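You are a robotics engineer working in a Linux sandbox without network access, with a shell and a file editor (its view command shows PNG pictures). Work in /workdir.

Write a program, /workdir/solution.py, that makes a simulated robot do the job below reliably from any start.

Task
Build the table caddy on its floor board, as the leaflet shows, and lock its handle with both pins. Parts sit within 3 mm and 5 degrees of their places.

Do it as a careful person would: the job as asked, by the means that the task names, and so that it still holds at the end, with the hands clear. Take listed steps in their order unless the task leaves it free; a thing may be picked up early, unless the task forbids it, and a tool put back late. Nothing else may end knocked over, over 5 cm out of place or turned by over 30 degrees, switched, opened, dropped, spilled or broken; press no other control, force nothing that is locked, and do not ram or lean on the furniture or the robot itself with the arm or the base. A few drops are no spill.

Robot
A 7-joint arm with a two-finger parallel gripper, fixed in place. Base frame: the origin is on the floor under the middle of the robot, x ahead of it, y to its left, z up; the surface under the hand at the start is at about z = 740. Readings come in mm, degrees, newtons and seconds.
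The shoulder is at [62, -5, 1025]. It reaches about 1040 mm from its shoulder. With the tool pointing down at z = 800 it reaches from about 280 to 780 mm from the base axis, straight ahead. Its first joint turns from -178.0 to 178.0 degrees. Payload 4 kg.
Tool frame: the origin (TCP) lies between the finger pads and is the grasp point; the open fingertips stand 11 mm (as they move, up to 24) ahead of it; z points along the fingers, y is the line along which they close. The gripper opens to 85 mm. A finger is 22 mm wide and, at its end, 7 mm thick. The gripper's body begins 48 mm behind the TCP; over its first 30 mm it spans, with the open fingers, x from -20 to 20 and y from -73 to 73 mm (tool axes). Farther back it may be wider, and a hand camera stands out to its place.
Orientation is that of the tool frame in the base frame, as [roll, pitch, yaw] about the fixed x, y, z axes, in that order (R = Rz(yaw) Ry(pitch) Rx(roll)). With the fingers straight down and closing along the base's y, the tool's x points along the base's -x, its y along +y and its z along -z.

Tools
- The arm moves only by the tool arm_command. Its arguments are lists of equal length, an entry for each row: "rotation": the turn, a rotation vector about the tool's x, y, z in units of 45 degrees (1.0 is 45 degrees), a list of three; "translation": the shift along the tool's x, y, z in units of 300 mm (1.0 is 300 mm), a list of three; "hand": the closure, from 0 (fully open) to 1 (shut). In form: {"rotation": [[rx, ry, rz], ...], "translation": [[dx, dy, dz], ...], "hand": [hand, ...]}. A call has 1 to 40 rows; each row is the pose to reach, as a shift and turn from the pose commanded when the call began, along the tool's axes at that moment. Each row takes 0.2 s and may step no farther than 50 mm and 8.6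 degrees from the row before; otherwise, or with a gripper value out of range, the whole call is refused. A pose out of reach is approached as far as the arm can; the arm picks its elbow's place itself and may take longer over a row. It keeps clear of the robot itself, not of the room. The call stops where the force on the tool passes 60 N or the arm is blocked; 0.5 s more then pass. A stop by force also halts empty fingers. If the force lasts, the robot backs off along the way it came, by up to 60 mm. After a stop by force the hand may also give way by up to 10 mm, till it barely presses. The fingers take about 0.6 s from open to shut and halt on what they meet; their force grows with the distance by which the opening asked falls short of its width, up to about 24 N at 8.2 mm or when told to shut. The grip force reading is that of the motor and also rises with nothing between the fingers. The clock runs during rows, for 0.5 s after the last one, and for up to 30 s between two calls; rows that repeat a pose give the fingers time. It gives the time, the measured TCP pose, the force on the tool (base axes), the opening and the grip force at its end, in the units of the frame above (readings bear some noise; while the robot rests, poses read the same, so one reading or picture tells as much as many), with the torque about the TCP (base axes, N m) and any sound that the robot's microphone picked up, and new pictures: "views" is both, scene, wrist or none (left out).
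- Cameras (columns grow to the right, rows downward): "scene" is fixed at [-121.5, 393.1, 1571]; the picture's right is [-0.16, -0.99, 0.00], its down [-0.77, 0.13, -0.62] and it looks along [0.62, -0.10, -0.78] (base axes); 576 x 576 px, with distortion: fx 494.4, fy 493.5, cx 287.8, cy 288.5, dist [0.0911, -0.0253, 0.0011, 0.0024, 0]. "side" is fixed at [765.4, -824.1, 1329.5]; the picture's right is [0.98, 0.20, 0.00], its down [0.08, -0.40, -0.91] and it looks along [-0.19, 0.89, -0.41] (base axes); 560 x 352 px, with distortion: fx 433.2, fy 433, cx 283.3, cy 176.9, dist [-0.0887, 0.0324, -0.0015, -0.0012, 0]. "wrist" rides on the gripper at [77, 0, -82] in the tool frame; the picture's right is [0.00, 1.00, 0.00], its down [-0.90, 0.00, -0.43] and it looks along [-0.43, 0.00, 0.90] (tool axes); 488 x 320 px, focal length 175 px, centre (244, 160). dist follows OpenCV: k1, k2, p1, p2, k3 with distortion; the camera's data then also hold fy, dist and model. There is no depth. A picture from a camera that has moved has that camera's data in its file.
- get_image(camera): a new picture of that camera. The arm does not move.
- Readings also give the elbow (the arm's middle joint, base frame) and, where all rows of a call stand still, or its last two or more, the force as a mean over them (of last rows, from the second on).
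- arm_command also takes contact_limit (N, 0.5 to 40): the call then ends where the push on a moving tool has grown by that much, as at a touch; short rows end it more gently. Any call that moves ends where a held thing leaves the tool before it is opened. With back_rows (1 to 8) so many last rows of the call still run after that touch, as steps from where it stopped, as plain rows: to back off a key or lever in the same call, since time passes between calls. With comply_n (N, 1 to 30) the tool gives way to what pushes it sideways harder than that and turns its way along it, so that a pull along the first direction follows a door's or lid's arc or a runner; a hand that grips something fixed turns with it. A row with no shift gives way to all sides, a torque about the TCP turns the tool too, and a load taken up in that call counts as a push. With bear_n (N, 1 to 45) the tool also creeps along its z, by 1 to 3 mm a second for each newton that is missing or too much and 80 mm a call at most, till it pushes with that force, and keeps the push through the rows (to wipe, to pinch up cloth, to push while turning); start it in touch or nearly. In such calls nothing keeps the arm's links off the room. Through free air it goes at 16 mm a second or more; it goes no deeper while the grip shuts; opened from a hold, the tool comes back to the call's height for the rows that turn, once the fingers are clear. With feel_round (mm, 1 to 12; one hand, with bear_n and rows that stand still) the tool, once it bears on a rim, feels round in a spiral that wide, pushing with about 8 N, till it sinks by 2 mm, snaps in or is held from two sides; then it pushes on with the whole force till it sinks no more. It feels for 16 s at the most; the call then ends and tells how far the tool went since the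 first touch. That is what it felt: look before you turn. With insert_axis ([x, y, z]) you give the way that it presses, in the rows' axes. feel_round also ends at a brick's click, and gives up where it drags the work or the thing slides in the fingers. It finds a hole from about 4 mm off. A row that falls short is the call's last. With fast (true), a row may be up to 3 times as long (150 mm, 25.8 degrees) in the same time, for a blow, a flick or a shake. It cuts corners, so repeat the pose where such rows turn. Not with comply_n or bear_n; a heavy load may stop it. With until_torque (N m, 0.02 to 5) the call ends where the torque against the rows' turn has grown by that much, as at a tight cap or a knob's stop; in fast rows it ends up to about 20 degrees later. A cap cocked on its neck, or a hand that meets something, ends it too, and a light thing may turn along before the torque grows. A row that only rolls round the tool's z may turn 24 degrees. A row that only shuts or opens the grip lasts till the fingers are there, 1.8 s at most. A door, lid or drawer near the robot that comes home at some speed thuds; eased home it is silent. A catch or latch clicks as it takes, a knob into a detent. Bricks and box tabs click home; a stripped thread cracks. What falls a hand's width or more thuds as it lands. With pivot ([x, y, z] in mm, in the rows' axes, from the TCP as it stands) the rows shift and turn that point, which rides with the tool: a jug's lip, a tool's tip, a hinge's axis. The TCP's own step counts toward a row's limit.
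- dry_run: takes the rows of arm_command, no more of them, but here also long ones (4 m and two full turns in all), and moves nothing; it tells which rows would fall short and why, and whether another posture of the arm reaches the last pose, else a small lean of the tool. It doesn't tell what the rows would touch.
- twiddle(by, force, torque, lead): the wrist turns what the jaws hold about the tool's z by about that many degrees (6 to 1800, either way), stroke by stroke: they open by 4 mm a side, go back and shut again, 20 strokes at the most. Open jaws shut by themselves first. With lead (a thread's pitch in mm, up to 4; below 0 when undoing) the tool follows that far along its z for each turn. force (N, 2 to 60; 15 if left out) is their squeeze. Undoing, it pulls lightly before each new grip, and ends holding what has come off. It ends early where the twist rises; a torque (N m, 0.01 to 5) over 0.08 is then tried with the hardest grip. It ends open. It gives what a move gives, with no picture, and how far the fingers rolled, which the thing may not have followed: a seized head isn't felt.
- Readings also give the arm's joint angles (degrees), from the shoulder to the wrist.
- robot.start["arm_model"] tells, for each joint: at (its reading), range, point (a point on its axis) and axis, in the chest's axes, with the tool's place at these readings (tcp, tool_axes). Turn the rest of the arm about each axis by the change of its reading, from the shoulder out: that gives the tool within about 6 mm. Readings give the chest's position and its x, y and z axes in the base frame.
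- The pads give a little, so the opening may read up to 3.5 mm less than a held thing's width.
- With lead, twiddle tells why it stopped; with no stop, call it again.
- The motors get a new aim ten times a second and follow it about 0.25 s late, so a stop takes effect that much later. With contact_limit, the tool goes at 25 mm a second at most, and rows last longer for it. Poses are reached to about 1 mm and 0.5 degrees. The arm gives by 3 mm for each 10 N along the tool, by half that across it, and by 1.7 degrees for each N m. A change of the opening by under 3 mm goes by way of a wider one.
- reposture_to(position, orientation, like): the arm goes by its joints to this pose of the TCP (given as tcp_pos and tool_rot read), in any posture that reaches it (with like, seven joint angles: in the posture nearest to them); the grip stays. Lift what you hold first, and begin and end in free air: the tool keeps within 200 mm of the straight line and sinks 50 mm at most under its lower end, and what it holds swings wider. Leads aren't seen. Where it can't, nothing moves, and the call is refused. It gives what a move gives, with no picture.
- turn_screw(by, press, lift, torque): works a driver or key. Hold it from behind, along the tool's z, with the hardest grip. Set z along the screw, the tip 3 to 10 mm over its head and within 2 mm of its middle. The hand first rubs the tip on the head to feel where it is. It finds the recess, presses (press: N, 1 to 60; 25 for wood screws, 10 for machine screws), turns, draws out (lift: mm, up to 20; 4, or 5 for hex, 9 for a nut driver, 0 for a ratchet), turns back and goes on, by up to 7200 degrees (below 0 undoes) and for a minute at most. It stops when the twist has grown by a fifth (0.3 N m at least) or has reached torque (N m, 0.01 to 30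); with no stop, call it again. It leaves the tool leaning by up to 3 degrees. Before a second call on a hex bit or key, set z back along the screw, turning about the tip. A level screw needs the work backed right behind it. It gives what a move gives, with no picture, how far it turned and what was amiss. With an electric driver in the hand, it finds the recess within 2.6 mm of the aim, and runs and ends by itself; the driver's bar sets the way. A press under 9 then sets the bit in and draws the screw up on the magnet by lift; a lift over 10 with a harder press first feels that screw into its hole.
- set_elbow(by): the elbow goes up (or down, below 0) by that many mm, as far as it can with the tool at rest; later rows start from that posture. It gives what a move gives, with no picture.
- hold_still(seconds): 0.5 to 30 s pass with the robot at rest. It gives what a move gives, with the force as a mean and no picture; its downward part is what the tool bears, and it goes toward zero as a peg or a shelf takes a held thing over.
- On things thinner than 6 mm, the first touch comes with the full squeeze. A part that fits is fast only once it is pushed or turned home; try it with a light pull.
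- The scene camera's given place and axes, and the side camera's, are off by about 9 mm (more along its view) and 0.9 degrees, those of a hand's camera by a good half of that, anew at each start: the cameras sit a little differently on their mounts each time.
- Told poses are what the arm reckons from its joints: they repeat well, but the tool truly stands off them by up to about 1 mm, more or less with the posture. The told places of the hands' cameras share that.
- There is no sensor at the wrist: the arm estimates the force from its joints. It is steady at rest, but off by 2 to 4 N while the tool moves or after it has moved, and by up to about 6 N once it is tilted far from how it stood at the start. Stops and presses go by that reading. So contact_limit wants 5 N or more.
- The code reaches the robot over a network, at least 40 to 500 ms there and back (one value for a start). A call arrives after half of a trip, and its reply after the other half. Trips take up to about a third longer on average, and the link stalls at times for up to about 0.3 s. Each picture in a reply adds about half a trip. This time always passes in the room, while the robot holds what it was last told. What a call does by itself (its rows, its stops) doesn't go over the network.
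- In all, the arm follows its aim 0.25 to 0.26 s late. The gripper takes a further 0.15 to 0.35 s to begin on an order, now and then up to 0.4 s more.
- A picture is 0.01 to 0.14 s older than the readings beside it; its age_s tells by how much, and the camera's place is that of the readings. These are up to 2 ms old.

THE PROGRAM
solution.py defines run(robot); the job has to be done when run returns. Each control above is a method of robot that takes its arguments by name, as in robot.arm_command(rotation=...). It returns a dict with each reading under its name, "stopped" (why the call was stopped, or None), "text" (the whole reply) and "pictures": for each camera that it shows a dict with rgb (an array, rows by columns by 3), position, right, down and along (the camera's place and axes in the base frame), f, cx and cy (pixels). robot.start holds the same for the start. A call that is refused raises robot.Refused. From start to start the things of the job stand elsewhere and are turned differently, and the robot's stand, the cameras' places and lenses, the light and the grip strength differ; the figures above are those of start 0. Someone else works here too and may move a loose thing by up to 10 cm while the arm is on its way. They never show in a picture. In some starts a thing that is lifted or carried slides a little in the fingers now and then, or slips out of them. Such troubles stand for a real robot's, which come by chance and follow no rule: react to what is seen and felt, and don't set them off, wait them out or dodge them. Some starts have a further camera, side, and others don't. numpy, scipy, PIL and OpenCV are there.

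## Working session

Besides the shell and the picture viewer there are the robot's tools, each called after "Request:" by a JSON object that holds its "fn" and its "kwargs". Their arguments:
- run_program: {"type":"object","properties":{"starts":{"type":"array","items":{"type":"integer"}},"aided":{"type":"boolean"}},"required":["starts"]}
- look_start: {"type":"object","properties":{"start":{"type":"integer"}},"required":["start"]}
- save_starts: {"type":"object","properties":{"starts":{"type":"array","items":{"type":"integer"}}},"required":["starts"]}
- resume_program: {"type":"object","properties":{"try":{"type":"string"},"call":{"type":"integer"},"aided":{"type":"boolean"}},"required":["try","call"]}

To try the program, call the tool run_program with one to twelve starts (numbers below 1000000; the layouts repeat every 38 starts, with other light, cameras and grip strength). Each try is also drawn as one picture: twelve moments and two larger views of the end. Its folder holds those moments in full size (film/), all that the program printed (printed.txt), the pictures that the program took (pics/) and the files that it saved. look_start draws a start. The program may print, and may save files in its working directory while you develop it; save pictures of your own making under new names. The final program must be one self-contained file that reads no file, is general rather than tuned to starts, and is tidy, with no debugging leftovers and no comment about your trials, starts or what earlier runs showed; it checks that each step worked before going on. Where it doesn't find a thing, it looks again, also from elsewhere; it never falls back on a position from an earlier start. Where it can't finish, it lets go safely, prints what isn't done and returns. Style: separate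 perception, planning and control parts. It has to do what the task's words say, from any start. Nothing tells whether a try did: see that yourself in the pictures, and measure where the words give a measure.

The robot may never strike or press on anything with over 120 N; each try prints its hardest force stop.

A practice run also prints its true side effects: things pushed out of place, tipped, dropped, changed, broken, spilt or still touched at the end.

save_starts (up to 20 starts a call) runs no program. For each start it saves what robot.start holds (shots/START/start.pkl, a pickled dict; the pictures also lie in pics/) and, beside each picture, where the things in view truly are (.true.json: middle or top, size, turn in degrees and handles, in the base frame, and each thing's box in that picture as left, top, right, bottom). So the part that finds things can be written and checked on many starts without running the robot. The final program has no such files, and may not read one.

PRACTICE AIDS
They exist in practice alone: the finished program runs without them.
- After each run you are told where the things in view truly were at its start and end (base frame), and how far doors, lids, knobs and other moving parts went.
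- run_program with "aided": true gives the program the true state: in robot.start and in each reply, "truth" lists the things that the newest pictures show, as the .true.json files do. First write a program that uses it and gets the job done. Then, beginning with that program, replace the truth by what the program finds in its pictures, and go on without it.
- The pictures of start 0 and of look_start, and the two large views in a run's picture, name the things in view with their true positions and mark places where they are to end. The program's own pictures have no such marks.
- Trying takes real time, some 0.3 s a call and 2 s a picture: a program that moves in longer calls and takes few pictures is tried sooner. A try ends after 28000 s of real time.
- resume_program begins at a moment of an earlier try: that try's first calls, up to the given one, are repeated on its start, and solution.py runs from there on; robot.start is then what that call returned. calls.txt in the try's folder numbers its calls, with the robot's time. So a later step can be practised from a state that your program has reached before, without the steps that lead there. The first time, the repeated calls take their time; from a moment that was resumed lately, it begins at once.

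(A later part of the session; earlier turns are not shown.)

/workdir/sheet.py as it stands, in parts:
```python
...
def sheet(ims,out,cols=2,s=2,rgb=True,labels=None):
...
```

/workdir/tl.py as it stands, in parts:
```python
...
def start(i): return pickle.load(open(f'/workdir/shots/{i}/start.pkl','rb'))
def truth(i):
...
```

```bash
cd /workdir && cat src/b_fit.py dev.py tl.py sheet.py rect.py
```

```text
# ======================================================================================
# Perception
# ======================================================================================

class Body:
    """A thing in the room. Its pose is kept relative to the thing that it sits in, if any."""

    def __init__(self, name, shape, local=None, parent=None):
        self.name, self.shape, self.parent = name, shape, parent
        self.local = np.eye(4) if local is None else local

    @property
    def pose(self):
        return self.parent.pose @ self.local if self.parent else self.local

    def put(self, frame, parent=None):
        self.parent = parent
        self.local = inverse(parent.pose) @ frame if parent else frame

    def boxes(self):
        return self.shape.boxes.moved(self.pose)

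    def middle(self):
        return apply(self.pose, self.shape.middle)

    def lineage(self):
        return [self] + (self.parent.lineage() if self.parent else [])


class View:
    """A picture with its camera. `mount` is a Body whose pose corrects the camera's told place."""

    def __init__(self, name, picture, mount, robot_boxes):
        self.name, self.mount, self.robot_boxes = name, mount, robot_boxes
        self.rgb = np.asarray(picture["rgb"])
        self.image = self.rgb.astype(np.float32)
        axes = np.column_stack([picture["right"], picture["down"], picture["along"]])
        self.told = pose(picture["position"], Rotation.from_matrix(axes).as_matrix())
        self.focal = np.array([picture["f"], picture.get("fy") or picture["f"]], float)
        self.centre = np.array([picture["cx"], picture["cy"]], float) + PIXEL_ORIGIN
        self.distortion = np.array(picture["dist"], float) if picture.get("dist") is not None else np.zeros(5)
        self.size = np.array(self.rgb.shape[1::-1])
        self.slack = Body("slack", None)
        self.woods = None

    @property
    def pose(self):
        return self.told @ self.mount.local @ self.slack.local

    def project(self, points):
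        """Pixel places (far outside for what is behind or beside the camera) and camera coordinates."""
        local = apply(inverse(self.pose), points)
        plane = local[..., :2] / np.maximum(local[..., 2:], 1.0)
        x, y = plane[..., 0], plane[..., 1]
        k1, k2, p1, p2, k3 = self.distortion
        r2 = x * x + y * y
        scale = 1 + r2 * (k1 + r2 * (k2 + r2 * k3))
        bent = np.stack([x * scale + 2 * p1 * x * y + p2 * (r2 + 2 * x * x),
                         y * scale + p1 * (r2 + 2 * y * y) + 2 * p2 * x * y], axis=-1)
        outside = (local[..., 2] < 15) | (r2 > 1.4 * np.sum((self.size / 2 / self.focal) ** 2))
        return np.where(outside[..., None], -1e4, bent * self.focal + self.centre), local

    def shows(self, pixels, margin=3):
        return np.all((pixels >= margin) & (pixels <= self.size - 1 - margin), axis=-1)

    def sees(self, points, solids):
        """Which points lie in the picture with nothing in front of them."""
        seen = self.shows(self.project(points)[0])
        seen[seen] = ~Boxes.join([solids, self.robot_boxes]).hide(self.pose[:3, 3], points[seen])
        return seen


PIXEL_ORIGIN = -0.5    # told image centres count from the corner of the first pixel


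def lookup(image, pixels):
    """Bilinear values of an image at an (n, m, 2) array of pixel places."""
    pixels = pixels.astype(np.float32)
    blocks = [cv2.remap(image, pixels[i:i + 30000], None, cv2.INTER_LINEAR, borderMode=cv2.BORDER_REPLICATE)
              for i in range(0, len(pixels), 30000)]
    return np.concatenate(blocks)


class EdgeSamples:
    """Points on the edges of some bodies that a view should show."""

    def __init__(self, view, bodies, solids, spacing=3.0):
        self.view, self.bodies = view, bodies
        eye = view.pose[:3, 3]
        columns = []
        for index, body in enumerate(bodies):
            edges = body.shape.edges
            local_eye = apply(inverse(body.pose), eye)
            middles = edges[:, :2].mean(1)
            facing = np.einsum("eki,ei->ek", edges[:, 2:], unit(local_eye - middles))
            along = edges[:, 1] - edges[:, 0]
            sight = middles - local_eye
            pixels = view.focal[0] * np.linalg.norm(np.cross(along, unit(sight)), axis=1) / np.linalg.norm(sight, axis=1)
            counts = np.where((facing.max(1) > 0) & (pixels > 2.5), np.clip(pixels / spacing, 1, 70), 0).astype(int)
            edge = np.repeat(np.arange(len(edges)), counts)
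            rank = np.arange(len(edge)) - np.repeat(np.cumsum(counts) - counts, counts)
            inset = np.minimum(0.8 / pixels[edge], 0.3)
            share = inset + (1 - 2 * inset) * (rank + 0.5) / counts[edge]
            points = edges[edge, 0] + share[:, None] * along[edge]
            lifted = apply(body.pose, points + 0.15 * unit(edges[edge, 2] + edges[edge, 3]))
            keep = view.sees(lifted, solids) if len(edge) else np.zeros(0, bool)
            columns.append((np.full(keep.sum(), index), edge[keep] + 1000 * index, points[keep],
                            unit(along[edge[keep]]), facing[edge[keep]].min(1) < 0.03))
        self.owner, self.edge, self.points, self.directions, self.outline = (np.concatenate(c) for c in zip(*columns))
        self.count = len(self.owner)
        if self.count:
            self.place()
            self.crowding = self.nearest_parallel()

    def place(self):
        frames = np.array([body.pose for body in self.bodies])[self.owner]
        self.world = np.einsum("nij,nj->ni", frames[:, :3, :3], self.points) + frames[:, :3, 3]
        self.pixels, self.local = self.view.project(self.world)
        ahead = self.view.project(self.world + 0.2 * np.einsum("nij,nj->ni", frames[:, :3, :3], self.directions))[0]
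        self.tangent = unit(ahead - self.pixels)
        self.normal = self.tangent[:, ::-1] * (-1, 1)

    def nearest_parallel(self):
        """Pixels from each sample to the next edge beside it; close edges blur into one."""
        pairs = cKDTree(self.pixels).query_pairs(5.0, output_type="ndarray")
        i, j = np.concatenate([pairs, pairs[:, ::-1]]).T
        offset = self.pixels[j] - self.pixels[i]
        beside = ((self.edge[i] != self.edge[j]) & (np.abs(np.sum(self.tangent[i] * self.tangent[j], axis=1)) > 0.9)
                  & (np.abs(np.sum(offset * self.tangent[i], axis=1)) < 2.2))
        distance = np.full(self.count, 9.0)
        np.minimum.at(distance, i[beside], np.abs(np.sum(offset * self.normal[i], axis=1))[beside])
        return distance

    def measure(self, reach):
        """Offset along the normal to the likeliest edge in the picture, and that edge's contrast."""
        self.place()
        steps = np.arange(-np.ceil(reach) - 2, np.ceil(reach) + 2.01, 0.5)
        line = self.pixels[:, None] + steps[:, None] * self.normal[:, None]
        profile = sum(lookup(self.view.image, line + shift * self.tangent[:, None]) for shift in (-1, 0, 1)) / 3
        slope = np.linalg.norm(profile[:, 3:] - profile[:, :-3], axis=2)
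        level = profile[:, 1:-2].mean(2) + profile[:, 2:-1].mean(2)
        places = (steps[3:] + steps[:-3]) / 2
        middle = slope[:, 1:-1]
        contrast = middle / (0.5 * level[:, 1:-1] + 40)
        peak = (middle >= slope[:, :-2]) & (middle > slope[:, 2:]) & (np.abs(places[1:-1]) <= reach + 0.25)
        merit = np.where(peak, np.minimum(contrast, 0.35) * np.exp(-0.8 * (places[1:-1] / reach) ** 2), 0)
        best, rows = merit.argmax(1), np.arange(self.count)
        left, top, right = (slope[rows, best + k] for k in range(3))
        offset = places[best + 1] + 0.25 * (right - left) / np.maximum(2 * top - left - right, 1e-6)
        return offset, np.where(merit[rows, best] > 0, contrast[rows, best], 0.0)

    def sensitivity(self):
        """Pixels along the normal for each mm that the point moves (base axes)."""
        x, y, z = self.local.T
        scaled = self.normal * self.view.focal / z[:, None]
        in_camera = np.column_stack([scaled, -(scaled[:, 0] * x + scaled[:, 1] * y) / z])
        return in_camera @ self.view.pose[:3, :3].T


def spread(shift, angle):
    """Standard deviations of a pose along and about its own three axes."""
    return np.concatenate([np.broadcast_to(shift, 3), np.broadcast_to(angle, 3)]).astype(float)


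def solids_of(bodies):
    return Boxes.join(body.boxes() for body in bodies).grown(-0.05)


def fit_edges(views, tracked, everything, freedom, reaches=(5, 3, 2, 1.3)):
    """Moves the bodies and cameras in `freedom` (Body: spread) till the tracked edges lie on those in the pictures.

    Returns the remaining standard deviations of each of them.
    """
    unknowns = list(freedom)
    column = {body: 6 * i for i, body in enumerate(unknowns)}
    prior = {body: body.local.copy() for body in unknowns}
    stiffness = np.concatenate([freedom[body] for body in unknowns]) ** -2.0
    normal_matrix = np.diag(stiffness)
    for reach in reaches:
        solids = solids_of(everything)
        samples = [s for s in (EdgeSamples(view, tracked, solids) for view in views) if s.count]
        for _ in range(2):
            rows, residuals, weights = [np.zeros((0, len(stiffness)))], [np.zeros(0)], [np.zeros(0)]
            for s in samples:
                offset, contrast = s.measure(reach)
                pull = s.sensitivity()
                block = np.zeros((s.count, len(stiffness)))
                movers = [(mover, mover.pose, 1, s.owner == i) for i, body in enumerate(tracked) for mover in body.lineage()]
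                movers += [(mover, s.view.pose, -1, slice(None)) for mover in (s.view.mount, s.view.slack)]
                for mover, frame, sign, which in movers:
                    if mover in column:
                        moment = np.cross(s.world[which] - frame[:3, 3], pull[which]) * np.radians(1)
                        block[which, column[mover]:column[mover] + 6] = sign * np.hstack(
                            [pull[which] @ frame[:3, :3], moment @ frame[:3, :3]])
                _, edge, members = np.unique(s.edge, return_inverse=True, return_counts=True)
                bias = 0.12 + 0.45 * np.minimum(s.crowding, 3.5 - s.crowding).clip(0)
                variance = (0.15 + 0.02 / np.maximum(contrast, 1e-3)) ** 2 + members[edge] * bias ** 2
                rows.append(block)
                residuals.append(offset)
                weights.append((contrast > 0.04) / variance)
            rows, residuals, weights = np.concatenate(rows), np.concatenate(residuals), np.concatenate(weights)
            changes = [inverse(prior[body]) @ body.local for body in unknowns]
            drift = np.concatenate([np.r_[c[:3, 3], turn_vector(c[:3, :3])] for c in changes])
            step = np.zeros(len(stiffness))
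            for width in (1.0, 0.5, 0.3, 0.3):
                robust = weights / (1 + ((residuals - rows @ step) / (width * reach)) ** 2) ** 2
                normal_matrix = rows.T @ (rows * robust[:, None]) + np.diag(stiffness)
                step = np.linalg.solve(normal_matrix, rows.T @ (robust * residuals) - stiffness * drift)
            for body in unknowns:
                change = step[column[body]:column[body] + 6]
                body.local = body.local @ pose(change[:3], turn(change[3:]))
    deviation = np.sqrt(np.diag(np.linalg.inv(normal_matrix)))
    return {body: deviation[column[body]:column[body] + 6] for body in unknowns}


def edge_support(views, body, everything):
    """The share of a body's outline that the pictures confirm, and how many points were tried."""
    solids = solids_of(everything)
    found = tried = 0
    for view in views:
        samples = EdgeSamples(view, [body], solids)
        if samples.count:
            offset, contrast = samples.measure(1.5)
            allowed = 0.8 + 0.5 * np.minimum(samples.crowding, 3.5 - samples.crowding).clip(0)
            found += np.sum((np.clip(contrast / 0.08, 0, 1) * (np.abs(offset) < allowed))[samples.outline])
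            tried += np.sum(samples.outline)
    return found / max(tried, 1), tried


import glob,pickle,sys,time
exec(''.join(open(f).read() for f in sorted(glob.glob('/workdir/src/[a-z]_*.py'))))
from tl import start,truth
from sheet import sheet
np.set_printoptions(suppress=True,precision=2,linewidth=170)
CAM_IN_TOOL=None
def tool_of(r): return pose(r['tcp_pos'],Rotation.from_euler('xyz',r['tool_rot'],degrees=True).as_matrix())
def overlay(view,bodies,everything=None,s=3,crop=None,meas=False):
    im=cv2.resize(view.rgb,None,fx=s,fy=s,interpolation=cv2.INTER_CUBIC)
    S=EdgeSamples(view,bodies,solids_of(everything or bodies))
    if S.count:
        off,con=S.measure(1.5)
        for p,o,c in zip(S.pixels,off,con):
            q=(p+0.5)*s-0.5
            cv2.circle(im,(int(round(q[0]*16)),int(round(q[1]*16))),10,(0,255,0) if abs(o)<0.6 and c>0.04 else (255,0,255),-1,cv2.LINE_AA,4)
        if crop=='auto':
            lo=np.maximum(S.pixels.min(0)-12,0).astype(int); hi=(S.pixels.max(0)+12).astype(int); crop=(lo[0],lo[1],hi[0],hi[1])
    if crop is not None and crop!='auto': im=im[crop[1]*s:crop[3]*s,crop[0]*s:crop[2]*s]
    return im
def p6(T): return np.r_[T[:3,3],turn_vector(T[:3,:3])]
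import json,pickle,glob,numpy as np
def start(i): return pickle.load(open(f'/workdir/shots/{i}/start.pkl','rb'))
def truth(i):
    T={}
    for f in glob.glob(f'/workdir/shots/{i}/pics/*.true.json'):
        for t in json.load(open(f))['things']:
            T[(t['name'],tuple(t['centre']))]=t
    R={}
    for k in sorted(T): R.setdefault(k[0],[]).append(T[k])
    return R
import cv2,numpy as np
def sheet(ims,out,cols=2,s=2,rgb=True,labels=None):
    L=[]
    for k,im in enumerate(ims):
        im=np.ascontiguousarray(im[...,::-1] if rgb else im)
        if s!=1: im=cv2.resize(im,None,fx=s,fy=s,interpolation=cv2.INTER_CUBIC if s>1 else cv2.INTER_AREA)
        cv2.putText(im,str(labels[k] if labels else k),(4,18),0,0.6,(0,255,255),2); L.append(im)
    H=max(i.shape[0] for i in L); W=max(i.shape[1] for i in L)
    L=[cv2.copyMakeBorder(i,0,H-i.shape[0],0,W-i.shape[1],0) for i in L]
    while len(L)%cols: L.append(L[0]*0)
    cv2.imwrite(out,np.vstack([np.hstack(L[r:r+cols]) for r in range(0,len(L),cols)]))
import pickle,numpy as np,cv2
from scipy.spatial.transform import Rotation as Rot
def proj(c,P):
    d=P-c['position']; x=d@c['right']/(d@c['along']); y=d@c['down']/(d@c['along'])
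    if 'dist' in c:
        k1,k2,p1,p2,_=c['dist']; r=x*x+y*y; s=1+k1*r+k2*r*r
        x,y=x*s+2*p1*x*y+p2*(r+2*x*x),y*s+p1*(r+2*y*y)+2*p2*x*y
    return c['f']*x+c['cx'],c.get('fy',c['f'])*y+c['cy']
def rectify(c,o,u,v,ur,vr,s):
    a,b=np.meshgrid(np.arange(ur[0],ur[1],1/s),np.arange(vr[0],vr[1],1/s))
    X,Y=proj(c,o+a[...,None]*u+b[...,None]*v)
    return cv2.remap(c['rgb'],X.astype('f4'),Y.astype('f4'),cv2.INTER_CUBIC)
def grid(im,ur,vr,s,step=10):
    im=im.copy()
    for a in range(int(np.ceil(ur[0]/step))*step,int(ur[1]),step):
        for b in range(int(np.ceil(vr[0]/step))*step,int(vr[1]),step):
            cv2.circle(im,(int((a-ur[0])*s),int((b-vr[0])*s)),1,(0,255,255),-1)
        if a%(2*step)==0: cv2.putText(im,str(a),(int((a-ur[0])*s)-8,im.shape[0]-3),0,0.35,(0,255,0))
    for b in range(int(np.ceil(vr[0]/step))*step,int(vr[1]),step): cv2.putText(im,str(b),(0,int((b-vr[0])*s)+4),0,0.35,(0,255,0))
    return im
```

```bash
cd /workdir && cat t1.py t3.py solution.py; ls start0/pics shots/0 shots/0/pics; cat shots/0/pics/000_scene.true.json | head -c 3500
```

```text
from dev import *
import dev
L=pickle.load(open('runs/003_start0/log.pkl','rb')); s0=start(0)
c=s0['pictures']['wrist']; m=Body('m',None)
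v=View('w',c,m,None); CT=inverse(tool_of(s0))@v.told; print(p6(CT))
for org in (-0.5,0.0):
    dev.PIXEL_ORIGIN=org
    m=Body('m',None); V=[]
    for l in L:
        v=View('w',l['pictures']['wrist'],m,None); v.robot_boxes=hand_boxes(85).grown(2).moved(v.told@inverse(CT)); 
        b=v.robot_boxes; k=b.distance_to(v.told[None,:3,3]); 
        keep=[Boxes(b.centre[i],b.half[i],b.axes[i]).distance_to(v.told[None,:3,3])[0]>8 for i in range(len(b.centre))]
        v.robot_boxes=Boxes(b.centre[keep],b.half[keep],b.axes[keep]); V.append(v)
    F=Body('floor',FLOOR,flat(510,331,756,70))
    t=time.time()
    r=fit_edges(V[2:11],[F],[F],{F:spread((3,3,0.5),(0.05,0.05,2)),m:spread(5,0.6)},(10,6,3,2,1.3))
    print(org,p6(F.pose),p6(m.local),r[m],time.time()-t,edge_support(V[2:11],F,[F]))
    print('mount in tool',p6(CT@m.local@inverse(CT)), (CT@m.local)[:3,3])
    fr={F:spread((3,3,0.5),(0.05,0.05,2)),m:spread(5,0.6)}; fr.update({v.slack:spread(0.4,0.04) for v in V[2:11]})
    r=fit_edges(V[2:11],[F],[F],fr,(2,1.3))
    print(org,p6(F.pose),p6(m.local),r[m],edge_support(V[2:11],F,[F]))
    for v in V[2:11]: print(p6(v.slack.local))
    if org==-0.5:
        sheet([overlay(V[k],[F],s=2) for k in (3,4,6,9)],'v/a.png',2,1)
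        pickle.dump((V,m),open('v/V0.pkl','wb'))
from dev import *
def faces(views,bodies,A,sym=(0,1),reach=2):
    keys={}; rows=[]
    for v in views:
        S=EdgeSamples(v,bodies,solids_of(A))
        if not S.count: continue
        off,con=S.measure(reach); pull=S.sensitivity()
        for i in range(S.count):
            if con[i]<0.06 or S.crowding[i]<3: continue
            b=bodies[S.owner[i]]; e=b.shape.edges[S.edge[i]%1000]; N=e[2:]; D=np.linalg.pinv(N); g=pull[i]@b.pose[:3,:3]@D
            ks=[]
            for n in N:
                n2=n.copy(); n2[list(sym)]=np.abs(n2[list(sym)])
                ks.append(keys.setdefault((tuple((n2.round(2)+0).tolist()),round(float(n@e[0]),1)),len(keys)))
            rows.append((ks,g,off[i]))
    J=np.zeros((len(rows),len(keys))); r=np.array([x[2] for x in rows])
    for i,(ks,g,_) in enumerate(rows): J[i,ks[0]]+=g[0]; J[i,ks[1]]+=g[1]
    x=np.zeros(len(keys))
    for it in range(6):
        w=1/(1+((r-J@x)/(1.0 if it<2 else 0.4))**2)**2; H=J.T@(J*w[:,None])+np.eye(len(keys))*0.3; x=np.linalg.solve(H,J.T@(w*r))
    sd=np.sqrt(np.diag(np.linalg.inv(H)))*0.5
    print(bodies[0].name,'; '.join(f'{k[0]}:{k[1]}->{k[1]+x[i]:.2f}' for k,i in sorted(keys.items()) if sd[i]<0.2))
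V,m,B=pickle.load(open('v/V1.pkl','rb'))
B['end kit'].shape=END_KIT; B['rail kit'].shape=RAIL_KIT
A=list(B.values())
faces(V[2:11],[B['floor']],A); faces(V[11:],[B['bar']],A,(0,1,2)); faces(V[11:],[B['end board 1'],B['end board 2']],A); faces(V[11:],[B['side rail 1'],B['side rail 2']],A)
faces(V[11:],[B['end kit']],A,(),3); faces(V[11:],[B['rail kit']],A,(1,),3)
L={l['tag']:l for l in pickle.load(open('runs/004_start24/log.pkl','rb'))}
FL=pose(rotation=turn(X*180))
for tag,sh,z in (('end board',END_BOARD,143),('locking pin',PIN,38),('side rail',RAIL,24),('short divider',DIVIDER,25),('handle bar',BAR,18)):
    l=L[tag+' face']; T=tool_of(l); v=View('s',l['pictures']['scene'],Body('m',None,flat(2.7,0,0)),hand_boxes(l['width']).grown(1).moved(T))
    b=Body(tag,sh,T@pose((0,0,z),turn(Y*(-3 if sh is BAR else 0)))@FL)
    fit_edges([v],[b],[b],{b:spread(5,2)},(12,8,5,3,2,1.3)); print(p6(inverse(T@FL)@b.pose),edge_support([v],b,[b])); faces([v],[b],[b])
# leaflet
import dev
for lean in (20,24,28,32,36,40):
    dev.LEAFLET_LEAN=lean; dev.LEAFLET_HEIGHT=265/np.cos(np.radians(lean)); sh=leaflet_shape()
    b=Body('l',sh,flat(683,514,740,-45)@flat(0,-96,0))
    fit_edges(V[:3],[b],[b],{b:spread((10,10,0.3),(5,0.05,2))},(15,12,8,5,3,2,1.3)); print(lean,p6(flat(0,0,0,45)@flat(-683,-514,0)@b.pose),edge_support(V[:3],b,[b]))
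import numpy as np, pickle, os, time
from scipy.spatial.transform import Rotation as Rot
np.set_printoptions(suppress=True,precision=2)
def pose(r): return np.array(r['tcp_pos']), Rot.from_euler('xyz',r['tool_rot'],degrees=True).as_matrix()
def down(yaw,pitch=0,roll=0):
    c,s=np.cos(np.radians(yaw)),np.sin(np.radians(yaw))
    return np.array([[c,s,0],[s,-c,0],[0,0,-1.]]).T@Rot.from_euler('yx',[pitch,roll],degrees=True).as_matrix()
def run(robot):
    st={'r':robot.start,'c':pose(robot.start)}
    def move(p,R,hand=1,tag='',step=30,hold=0,**k):
        p0,R0=st['c']; d=R0.T@(np.array(p)-p0); w=Rot.from_matrix(R0.T@R).as_rotvec(degrees=True)
        n=min(40,int(max(np.linalg.norm(d)/step,np.linalg.norm(w)/5.5))+1)
        u=np.arange(1,n+1)/n; u=0.5*u+0.5*(u*u*(3-2*u)); u=np.r_[u,[1]*hold]; n=len(u)
        r=robot.arm_command(rotation=(u[:,None]*w/45).tolist(),translation=(u[:,None]*d/300).tolist(),hand=[hand]*n,views='none',**k)
        st['r']=r; p1,R1=pose(r); st['c']=(np.array(p,float),R)
        print(tag,np.round(p,1),'err',np.round(p1-p,1),np.round(Rot.from_matrix(R1@R.T).as_rotvec(degrees=True),2),r['force'],r['wrist_torque'],r['time'],(r['stopped'] or '')[:40])
        if r['stopped']: st['c']=(p1,R1)
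        return r
    R=down(150); P=np.array([420,200,900.])
    move(P,R,tag='go')
    for i in range(3): move(P,R,tag='zero')
    move(P,R,tag='zero5',hold=5)
    for i in range(1,7): move(P+[0.3*i,0,0],R,tag='x.3')
    for i in range(1,7): move(P+[1.8-0.6*i,0,0],R,tag='x-.6')
    for i in range(1,5): move(P+[0,2*i,0],R,tag='y2')
    for i in range(1,6): move(P+[0,8,0],down(150,0.2*i),tag='pitch.2')
    for i in range(1,7): move(P+[0,0,-5*i],R,tag='z5',step=2)
    for i in range(4): move(P+[0,0,-30+20*(i%2)],R,tag='z20',step=5,hold=3)
    P=np.array([420,200,775.]); move(P,R,tag='low')
    for cl,sp in ((5,1),(8,1),(8,4),(15,2)):
        r=move(P-[0,0,20],R,tag=f'touch{cl}/{sp}',step=sp,contact_limit=cl); r=robot.hold_still(seconds=0.5); print(r['tcp_pos'],r['force'])
        move(P,R,tag='up')
    for z in (766,765,764,763,762,761,760,758): move([420,200,z],R,tag='plain',hold=2)
    move(P,R,tag='up'); move([420,200,767],R)
    r=move([420,200,767],R,tag='bear',hold=8,bear_n=8); print(r['text'])
    r=robot.arm_command(rotation=[[0,0,0]],translation=[[0,0,-0.03]],hand=[1],views='none'); print(r['tcp_pos'],r['force'])
    r=robot.arm_command(rotation=[[0,0,0]]*5,translation=[[0,0,0]]*5,hand=[1]*5,views='none',bear_n=10,feel_round=3); print(r['text'])
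    r=robot.arm_command(rotation=[[0,0,0]],translation=[[0,0,-0.1]],hand=[1],views='none'); print(r['tcp_pos'],r['force'])
    t=time.time(); a=np.random.rand(1000,1000); [a@a for _ in range(5)]; print('cpu',time.time()-t,os.cpu_count())
shots/0:
pics
start.pkl

shots/0/pics:
000_scene.json
000_scene.png
000_scene.true.json
000_side.json
000_side.png
000_side.true.json
000_wrist.json
000_wrist.png
000_wrist.true.json

start0/pics:
000_scene.json
000_scene.png
000_side.json
000_side.png
000_wrist.json
000_wrist.png
{"time_s": 0.0, "things": [{"name": "caddy floor", "centre": [510.0, 331.0, 748.0], "size": [240.0, 112.0, 16.0], "yaw": 70.0, "tilt": 0, "foot_top_z": [740.0, 756.0], "box": [210, 267, 334, 329]}, {"name": "end board", "centre": [244.0, 601.0, 845.0], "size": [112.0, 12.0, 186.0], "yaw": 51.0, "tilt": 0, "foot_top_z": [751.0, 938.0], "box": [90, 382, 163, 458]}, {"name": "side rail", "centre": [692.0, 91.0, 767.0], "size": [232.0, 8.0, 36.0], "yaw": 37.0, "tilt": 0, "foot_top_z": [749.0, 785.0], "box": [325, 190, 408, 248]}, {"name": "end board", "centre": [295.0, 560.0, 845.0], "size": [112.0, 12.0, 186.0], "yaw": 51.0, "tilt": 0, "foot_top_z": [751.0, 938.0], "box": [121, 347, 187, 423]}, {"name": "side rail", "centre": [727.0, 45.0, 767.0], "size": [232.0, 8.0, 36.0], "yaw": 37.0, "tilt": 0, "foot_top_z": [749.0, 785.0], "box": [344, 184, 424, 234]}, {"name": "short divider", "centre": [186.0, 480.0, 767.0], "size": [112.0, 8.0, 36.0], "yaw": -39.0, "tilt": 0, "foot_top_z": [749.0, 785.0], "box": [184, 425, 231, 497]}, {"name": "handle bar", "centre": [686.0, 148.0, 757.0], "size": [250.0, 16.0, 16.0], "yaw": -144.0, "tilt": 0, "foot_top_z": [749.0, 765.0], "box": [300, 197, 386, 256]}, {"name": "locking pin", "centre": [280.0, 438.0, 779.0], "size": [8.0,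 16.0, 56.0], "yaw": -39.0, "tilt": 0, "foot_top_z": [751.0, 807.0], "box": [223, 388, 235, 403]}, {"name": "locking pin", "centre": [330.0, 500.0, 779.0], "size": [8.0, 16.0, 56.0], "yaw": -39.0, "tilt": 0, "foot_top_z": [751.0, 807.0], "box": [184, 367, 197, 382]}, {"name": "caddy leaflet", "centre": [683.0, 514.0, 873.0], "size": [420.0, 193.0, 265.0], "yaw": -45.0, "tilt": 0, "foot_top_z": [740.0, 1005.0], "box": [39, 89, 272, 334]}, {"name": "parts board", "centre": [683.0, 103.0, 750.0], "size": [210.0, 270.0, 21.0], "yaw": -53.0, "tilt": 0, "foot_top_z": [740.0, 761.0], "box": [287, 187, 435, 285]}, {"name": "parts board", "centre": [263.0, 528.0, 757.0], "size": [210.0, 270.0, 35.0], "yaw": -39.0, "tilt": 0, "foot_top_z": [740.0, 775.0], "box": [74, 346, 278, 528]}]}
```

View /workdir/start0/pics/000_scene.png

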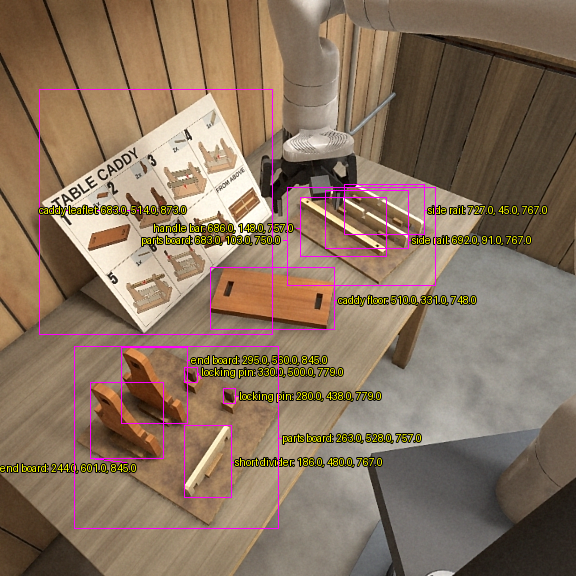

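```bash
cd /workdir && cat > t4.py <<'E'
from dev import *
for a in (0,12,24):
    sheet([start(i)['pictures']['scene']['rgb'] for i in range(a,min(38,a+12))],f'v/sc{a}.png',4,0.8,labels=list(range(a,a+12)))
for i in range(38):
    s=start(i); t=truth(i)
    f=t['caddy floor'][0]; l=t['caddy leaflet'][0]; b=t.get('handle bar',[{}])[0]
    print(i,np.round(s['tcp_pos']),np.round(s['tool_rot']),'floor',f['centre'][:2],f['yaw'],'leaf',l['centre'][:2],l['yaw'],'bar',b.get('centre'),b.get('yaw'),b.get('tilt'),[(p['centre'][:2],p['yaw']) for p in t['parts board']])
E
python t4.py
```

```text
0 [ 471.  271. 1026.] [-180.    0. -180.] floor [510.0, 331.0] 70.0 leaf [683.0, 514.0] -45.0 bar [686.0, 148.0, 757.0] -144.0 0 [([263.0, 528.0], -39.0), ([683.0, 103.0], -53.0)]Traceback (most recent call last):
  File "/workdir/t4.py", line 6, in <module>
    f=t['caddy floor'][0]; l=t['caddy leaflet'][0]; b=t.get('handle bar',[{}])[0]
                             ~^^^^^^^^^^^^^^^^^
KeyError: 'caddy leaflet'
```

View /workdir/v/sc0.png

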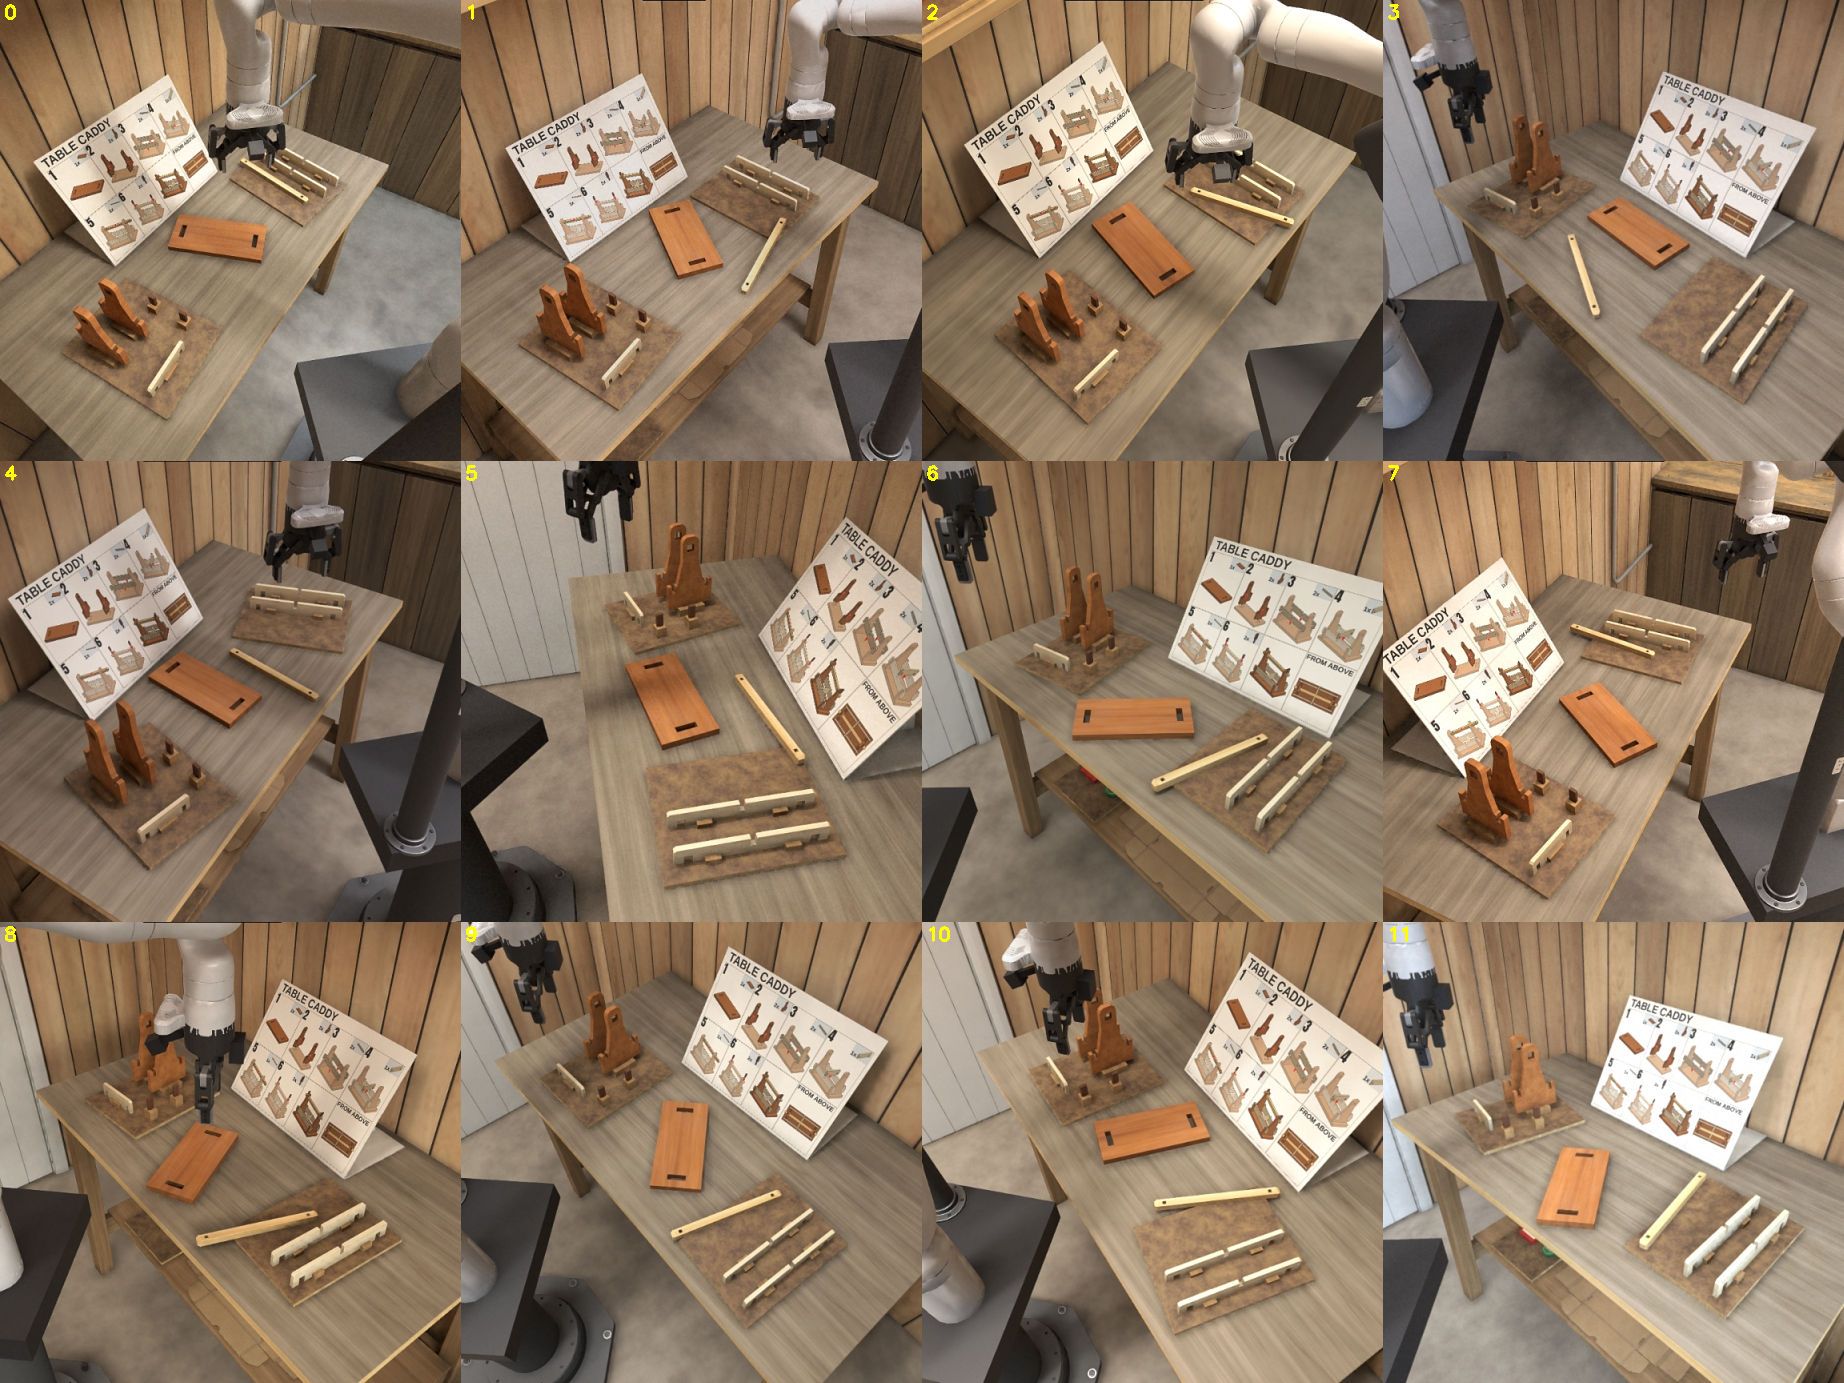

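```bash
cd /workdir && cat > t4.py <<'E'
from dev import *
for i in range(38):
    s=start(i); t=truth(i)
    f=t['caddy floor'][0]; l=t.get('caddy leaflet',[{}])[0]; b=t.get('handle bar',[{}])[0]
    print(i,np.round(s['tcp_pos']).astype(int),int(s['tool_rot'][2]),'F',f['centre'][:2],f['yaw'],'L',l.get('centre'),l.get('yaw'),'B',b.get('centre'),b.get('yaw'),b.get('tilt'),[(p['centre'][:2],p['yaw']) for p in t['parts board']])
E
python t4.py | sed 's/\.0//g'
```

```text
0 [ 471  271 1026] -180 F [510, 331] 70 L [683, 514, 873] -45 B [686, 148, 757] -144 0 [([263, 528], -39), ([683, 103], -53)]
1 [483 248 986] -179 F [490, 497] -164 L None None B [413, 310, 754] 150 3 [([629, 304], -44)]
2 [ 354  294 1060] -180 F [434, 400] 29 L None None B [516, 156, 757] 60 0 [([224, 554], -50), ([585, 156], -48)]
3 [ 85 499 983] 180 F [441, 439] -47 L None None B [327, 297, 748] -71 0 [([168, 577], -34)]
4 [ 383  253 1018] 180 F [386, 458] -141 L None None B [395, 299, 748] 36 0 [([585, 191], -26)]
5 [ 241  376 1081] -179 F [338, 386] -37 L None None B [524, 437, 753] 142 3 [([183, 636], -33)]
6 [ 181  424 1062] 179 F [443, 392] -178 L None None B [591, 262, 757] 29 0 [([315, 645], -35)]
7 [542 -37 992] 179 F [425, 328] 13 L None None B [698, 221, 757] 41 0 [([663, 142], -41)]
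8 [ 442  128 1078] -179 F [371, 345] 73 L None None B [529, 153, 757] -157 0 [([639, 158], -49)]
9 [ 159  462 1029] -180 F [433, 339] 89 L None None B [546, 163, 757] -153 0 [([225, 538], -43)]
10 [ 170  427 1004] 180 F [314, 431] 27 L [566, 558, 873] -47 B [481, 282, 757] -161 0 [([143, 577], -47)]
11 [ 143  437 1013] -179 F [406, 357] -99 L None None B [603, 272, 757] -126 0 [([248, 634], -59)]
12 [ 195  428 1001] 179 F [394, 233] 116 L None None B [617, 264, 755] 104 4 [([276, 518], -45)]
13 [ 484   22 1090] 179 F [249, 382] -154 L None None B [360, 284, 748] 42 0 [([482, 197], -47)]
14 [ 261  379 1063] 180 F [380, 406] 16 L None None B [496, 212, 757] 50 0 [([144, 586], -48)]
15 [ 178  424 1060] -180 F [498, 484] 38 L None None B [554, 308, 757] -164 0 [([209, 678], -61)]Traceback (most recent call last):
  File "/workdir/t4.py", line 5, in <module>
    print(i,np.round(s['tcp_pos']).astype(int),int(s['tool_rot'][2]),'F',f['centre'][:2],f['yaw'],'L',l.get('centre'),l.get('yaw'),'B',b.get('centre'),b.get('yaw'),b.get('tilt'),[(p['centre'][:2],p['yaw']) for p in t['parts board']])
                                                                                                                                                                                                                       ~^^^^^^^^^^^^^^^
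KeyError: 'parts board'
```

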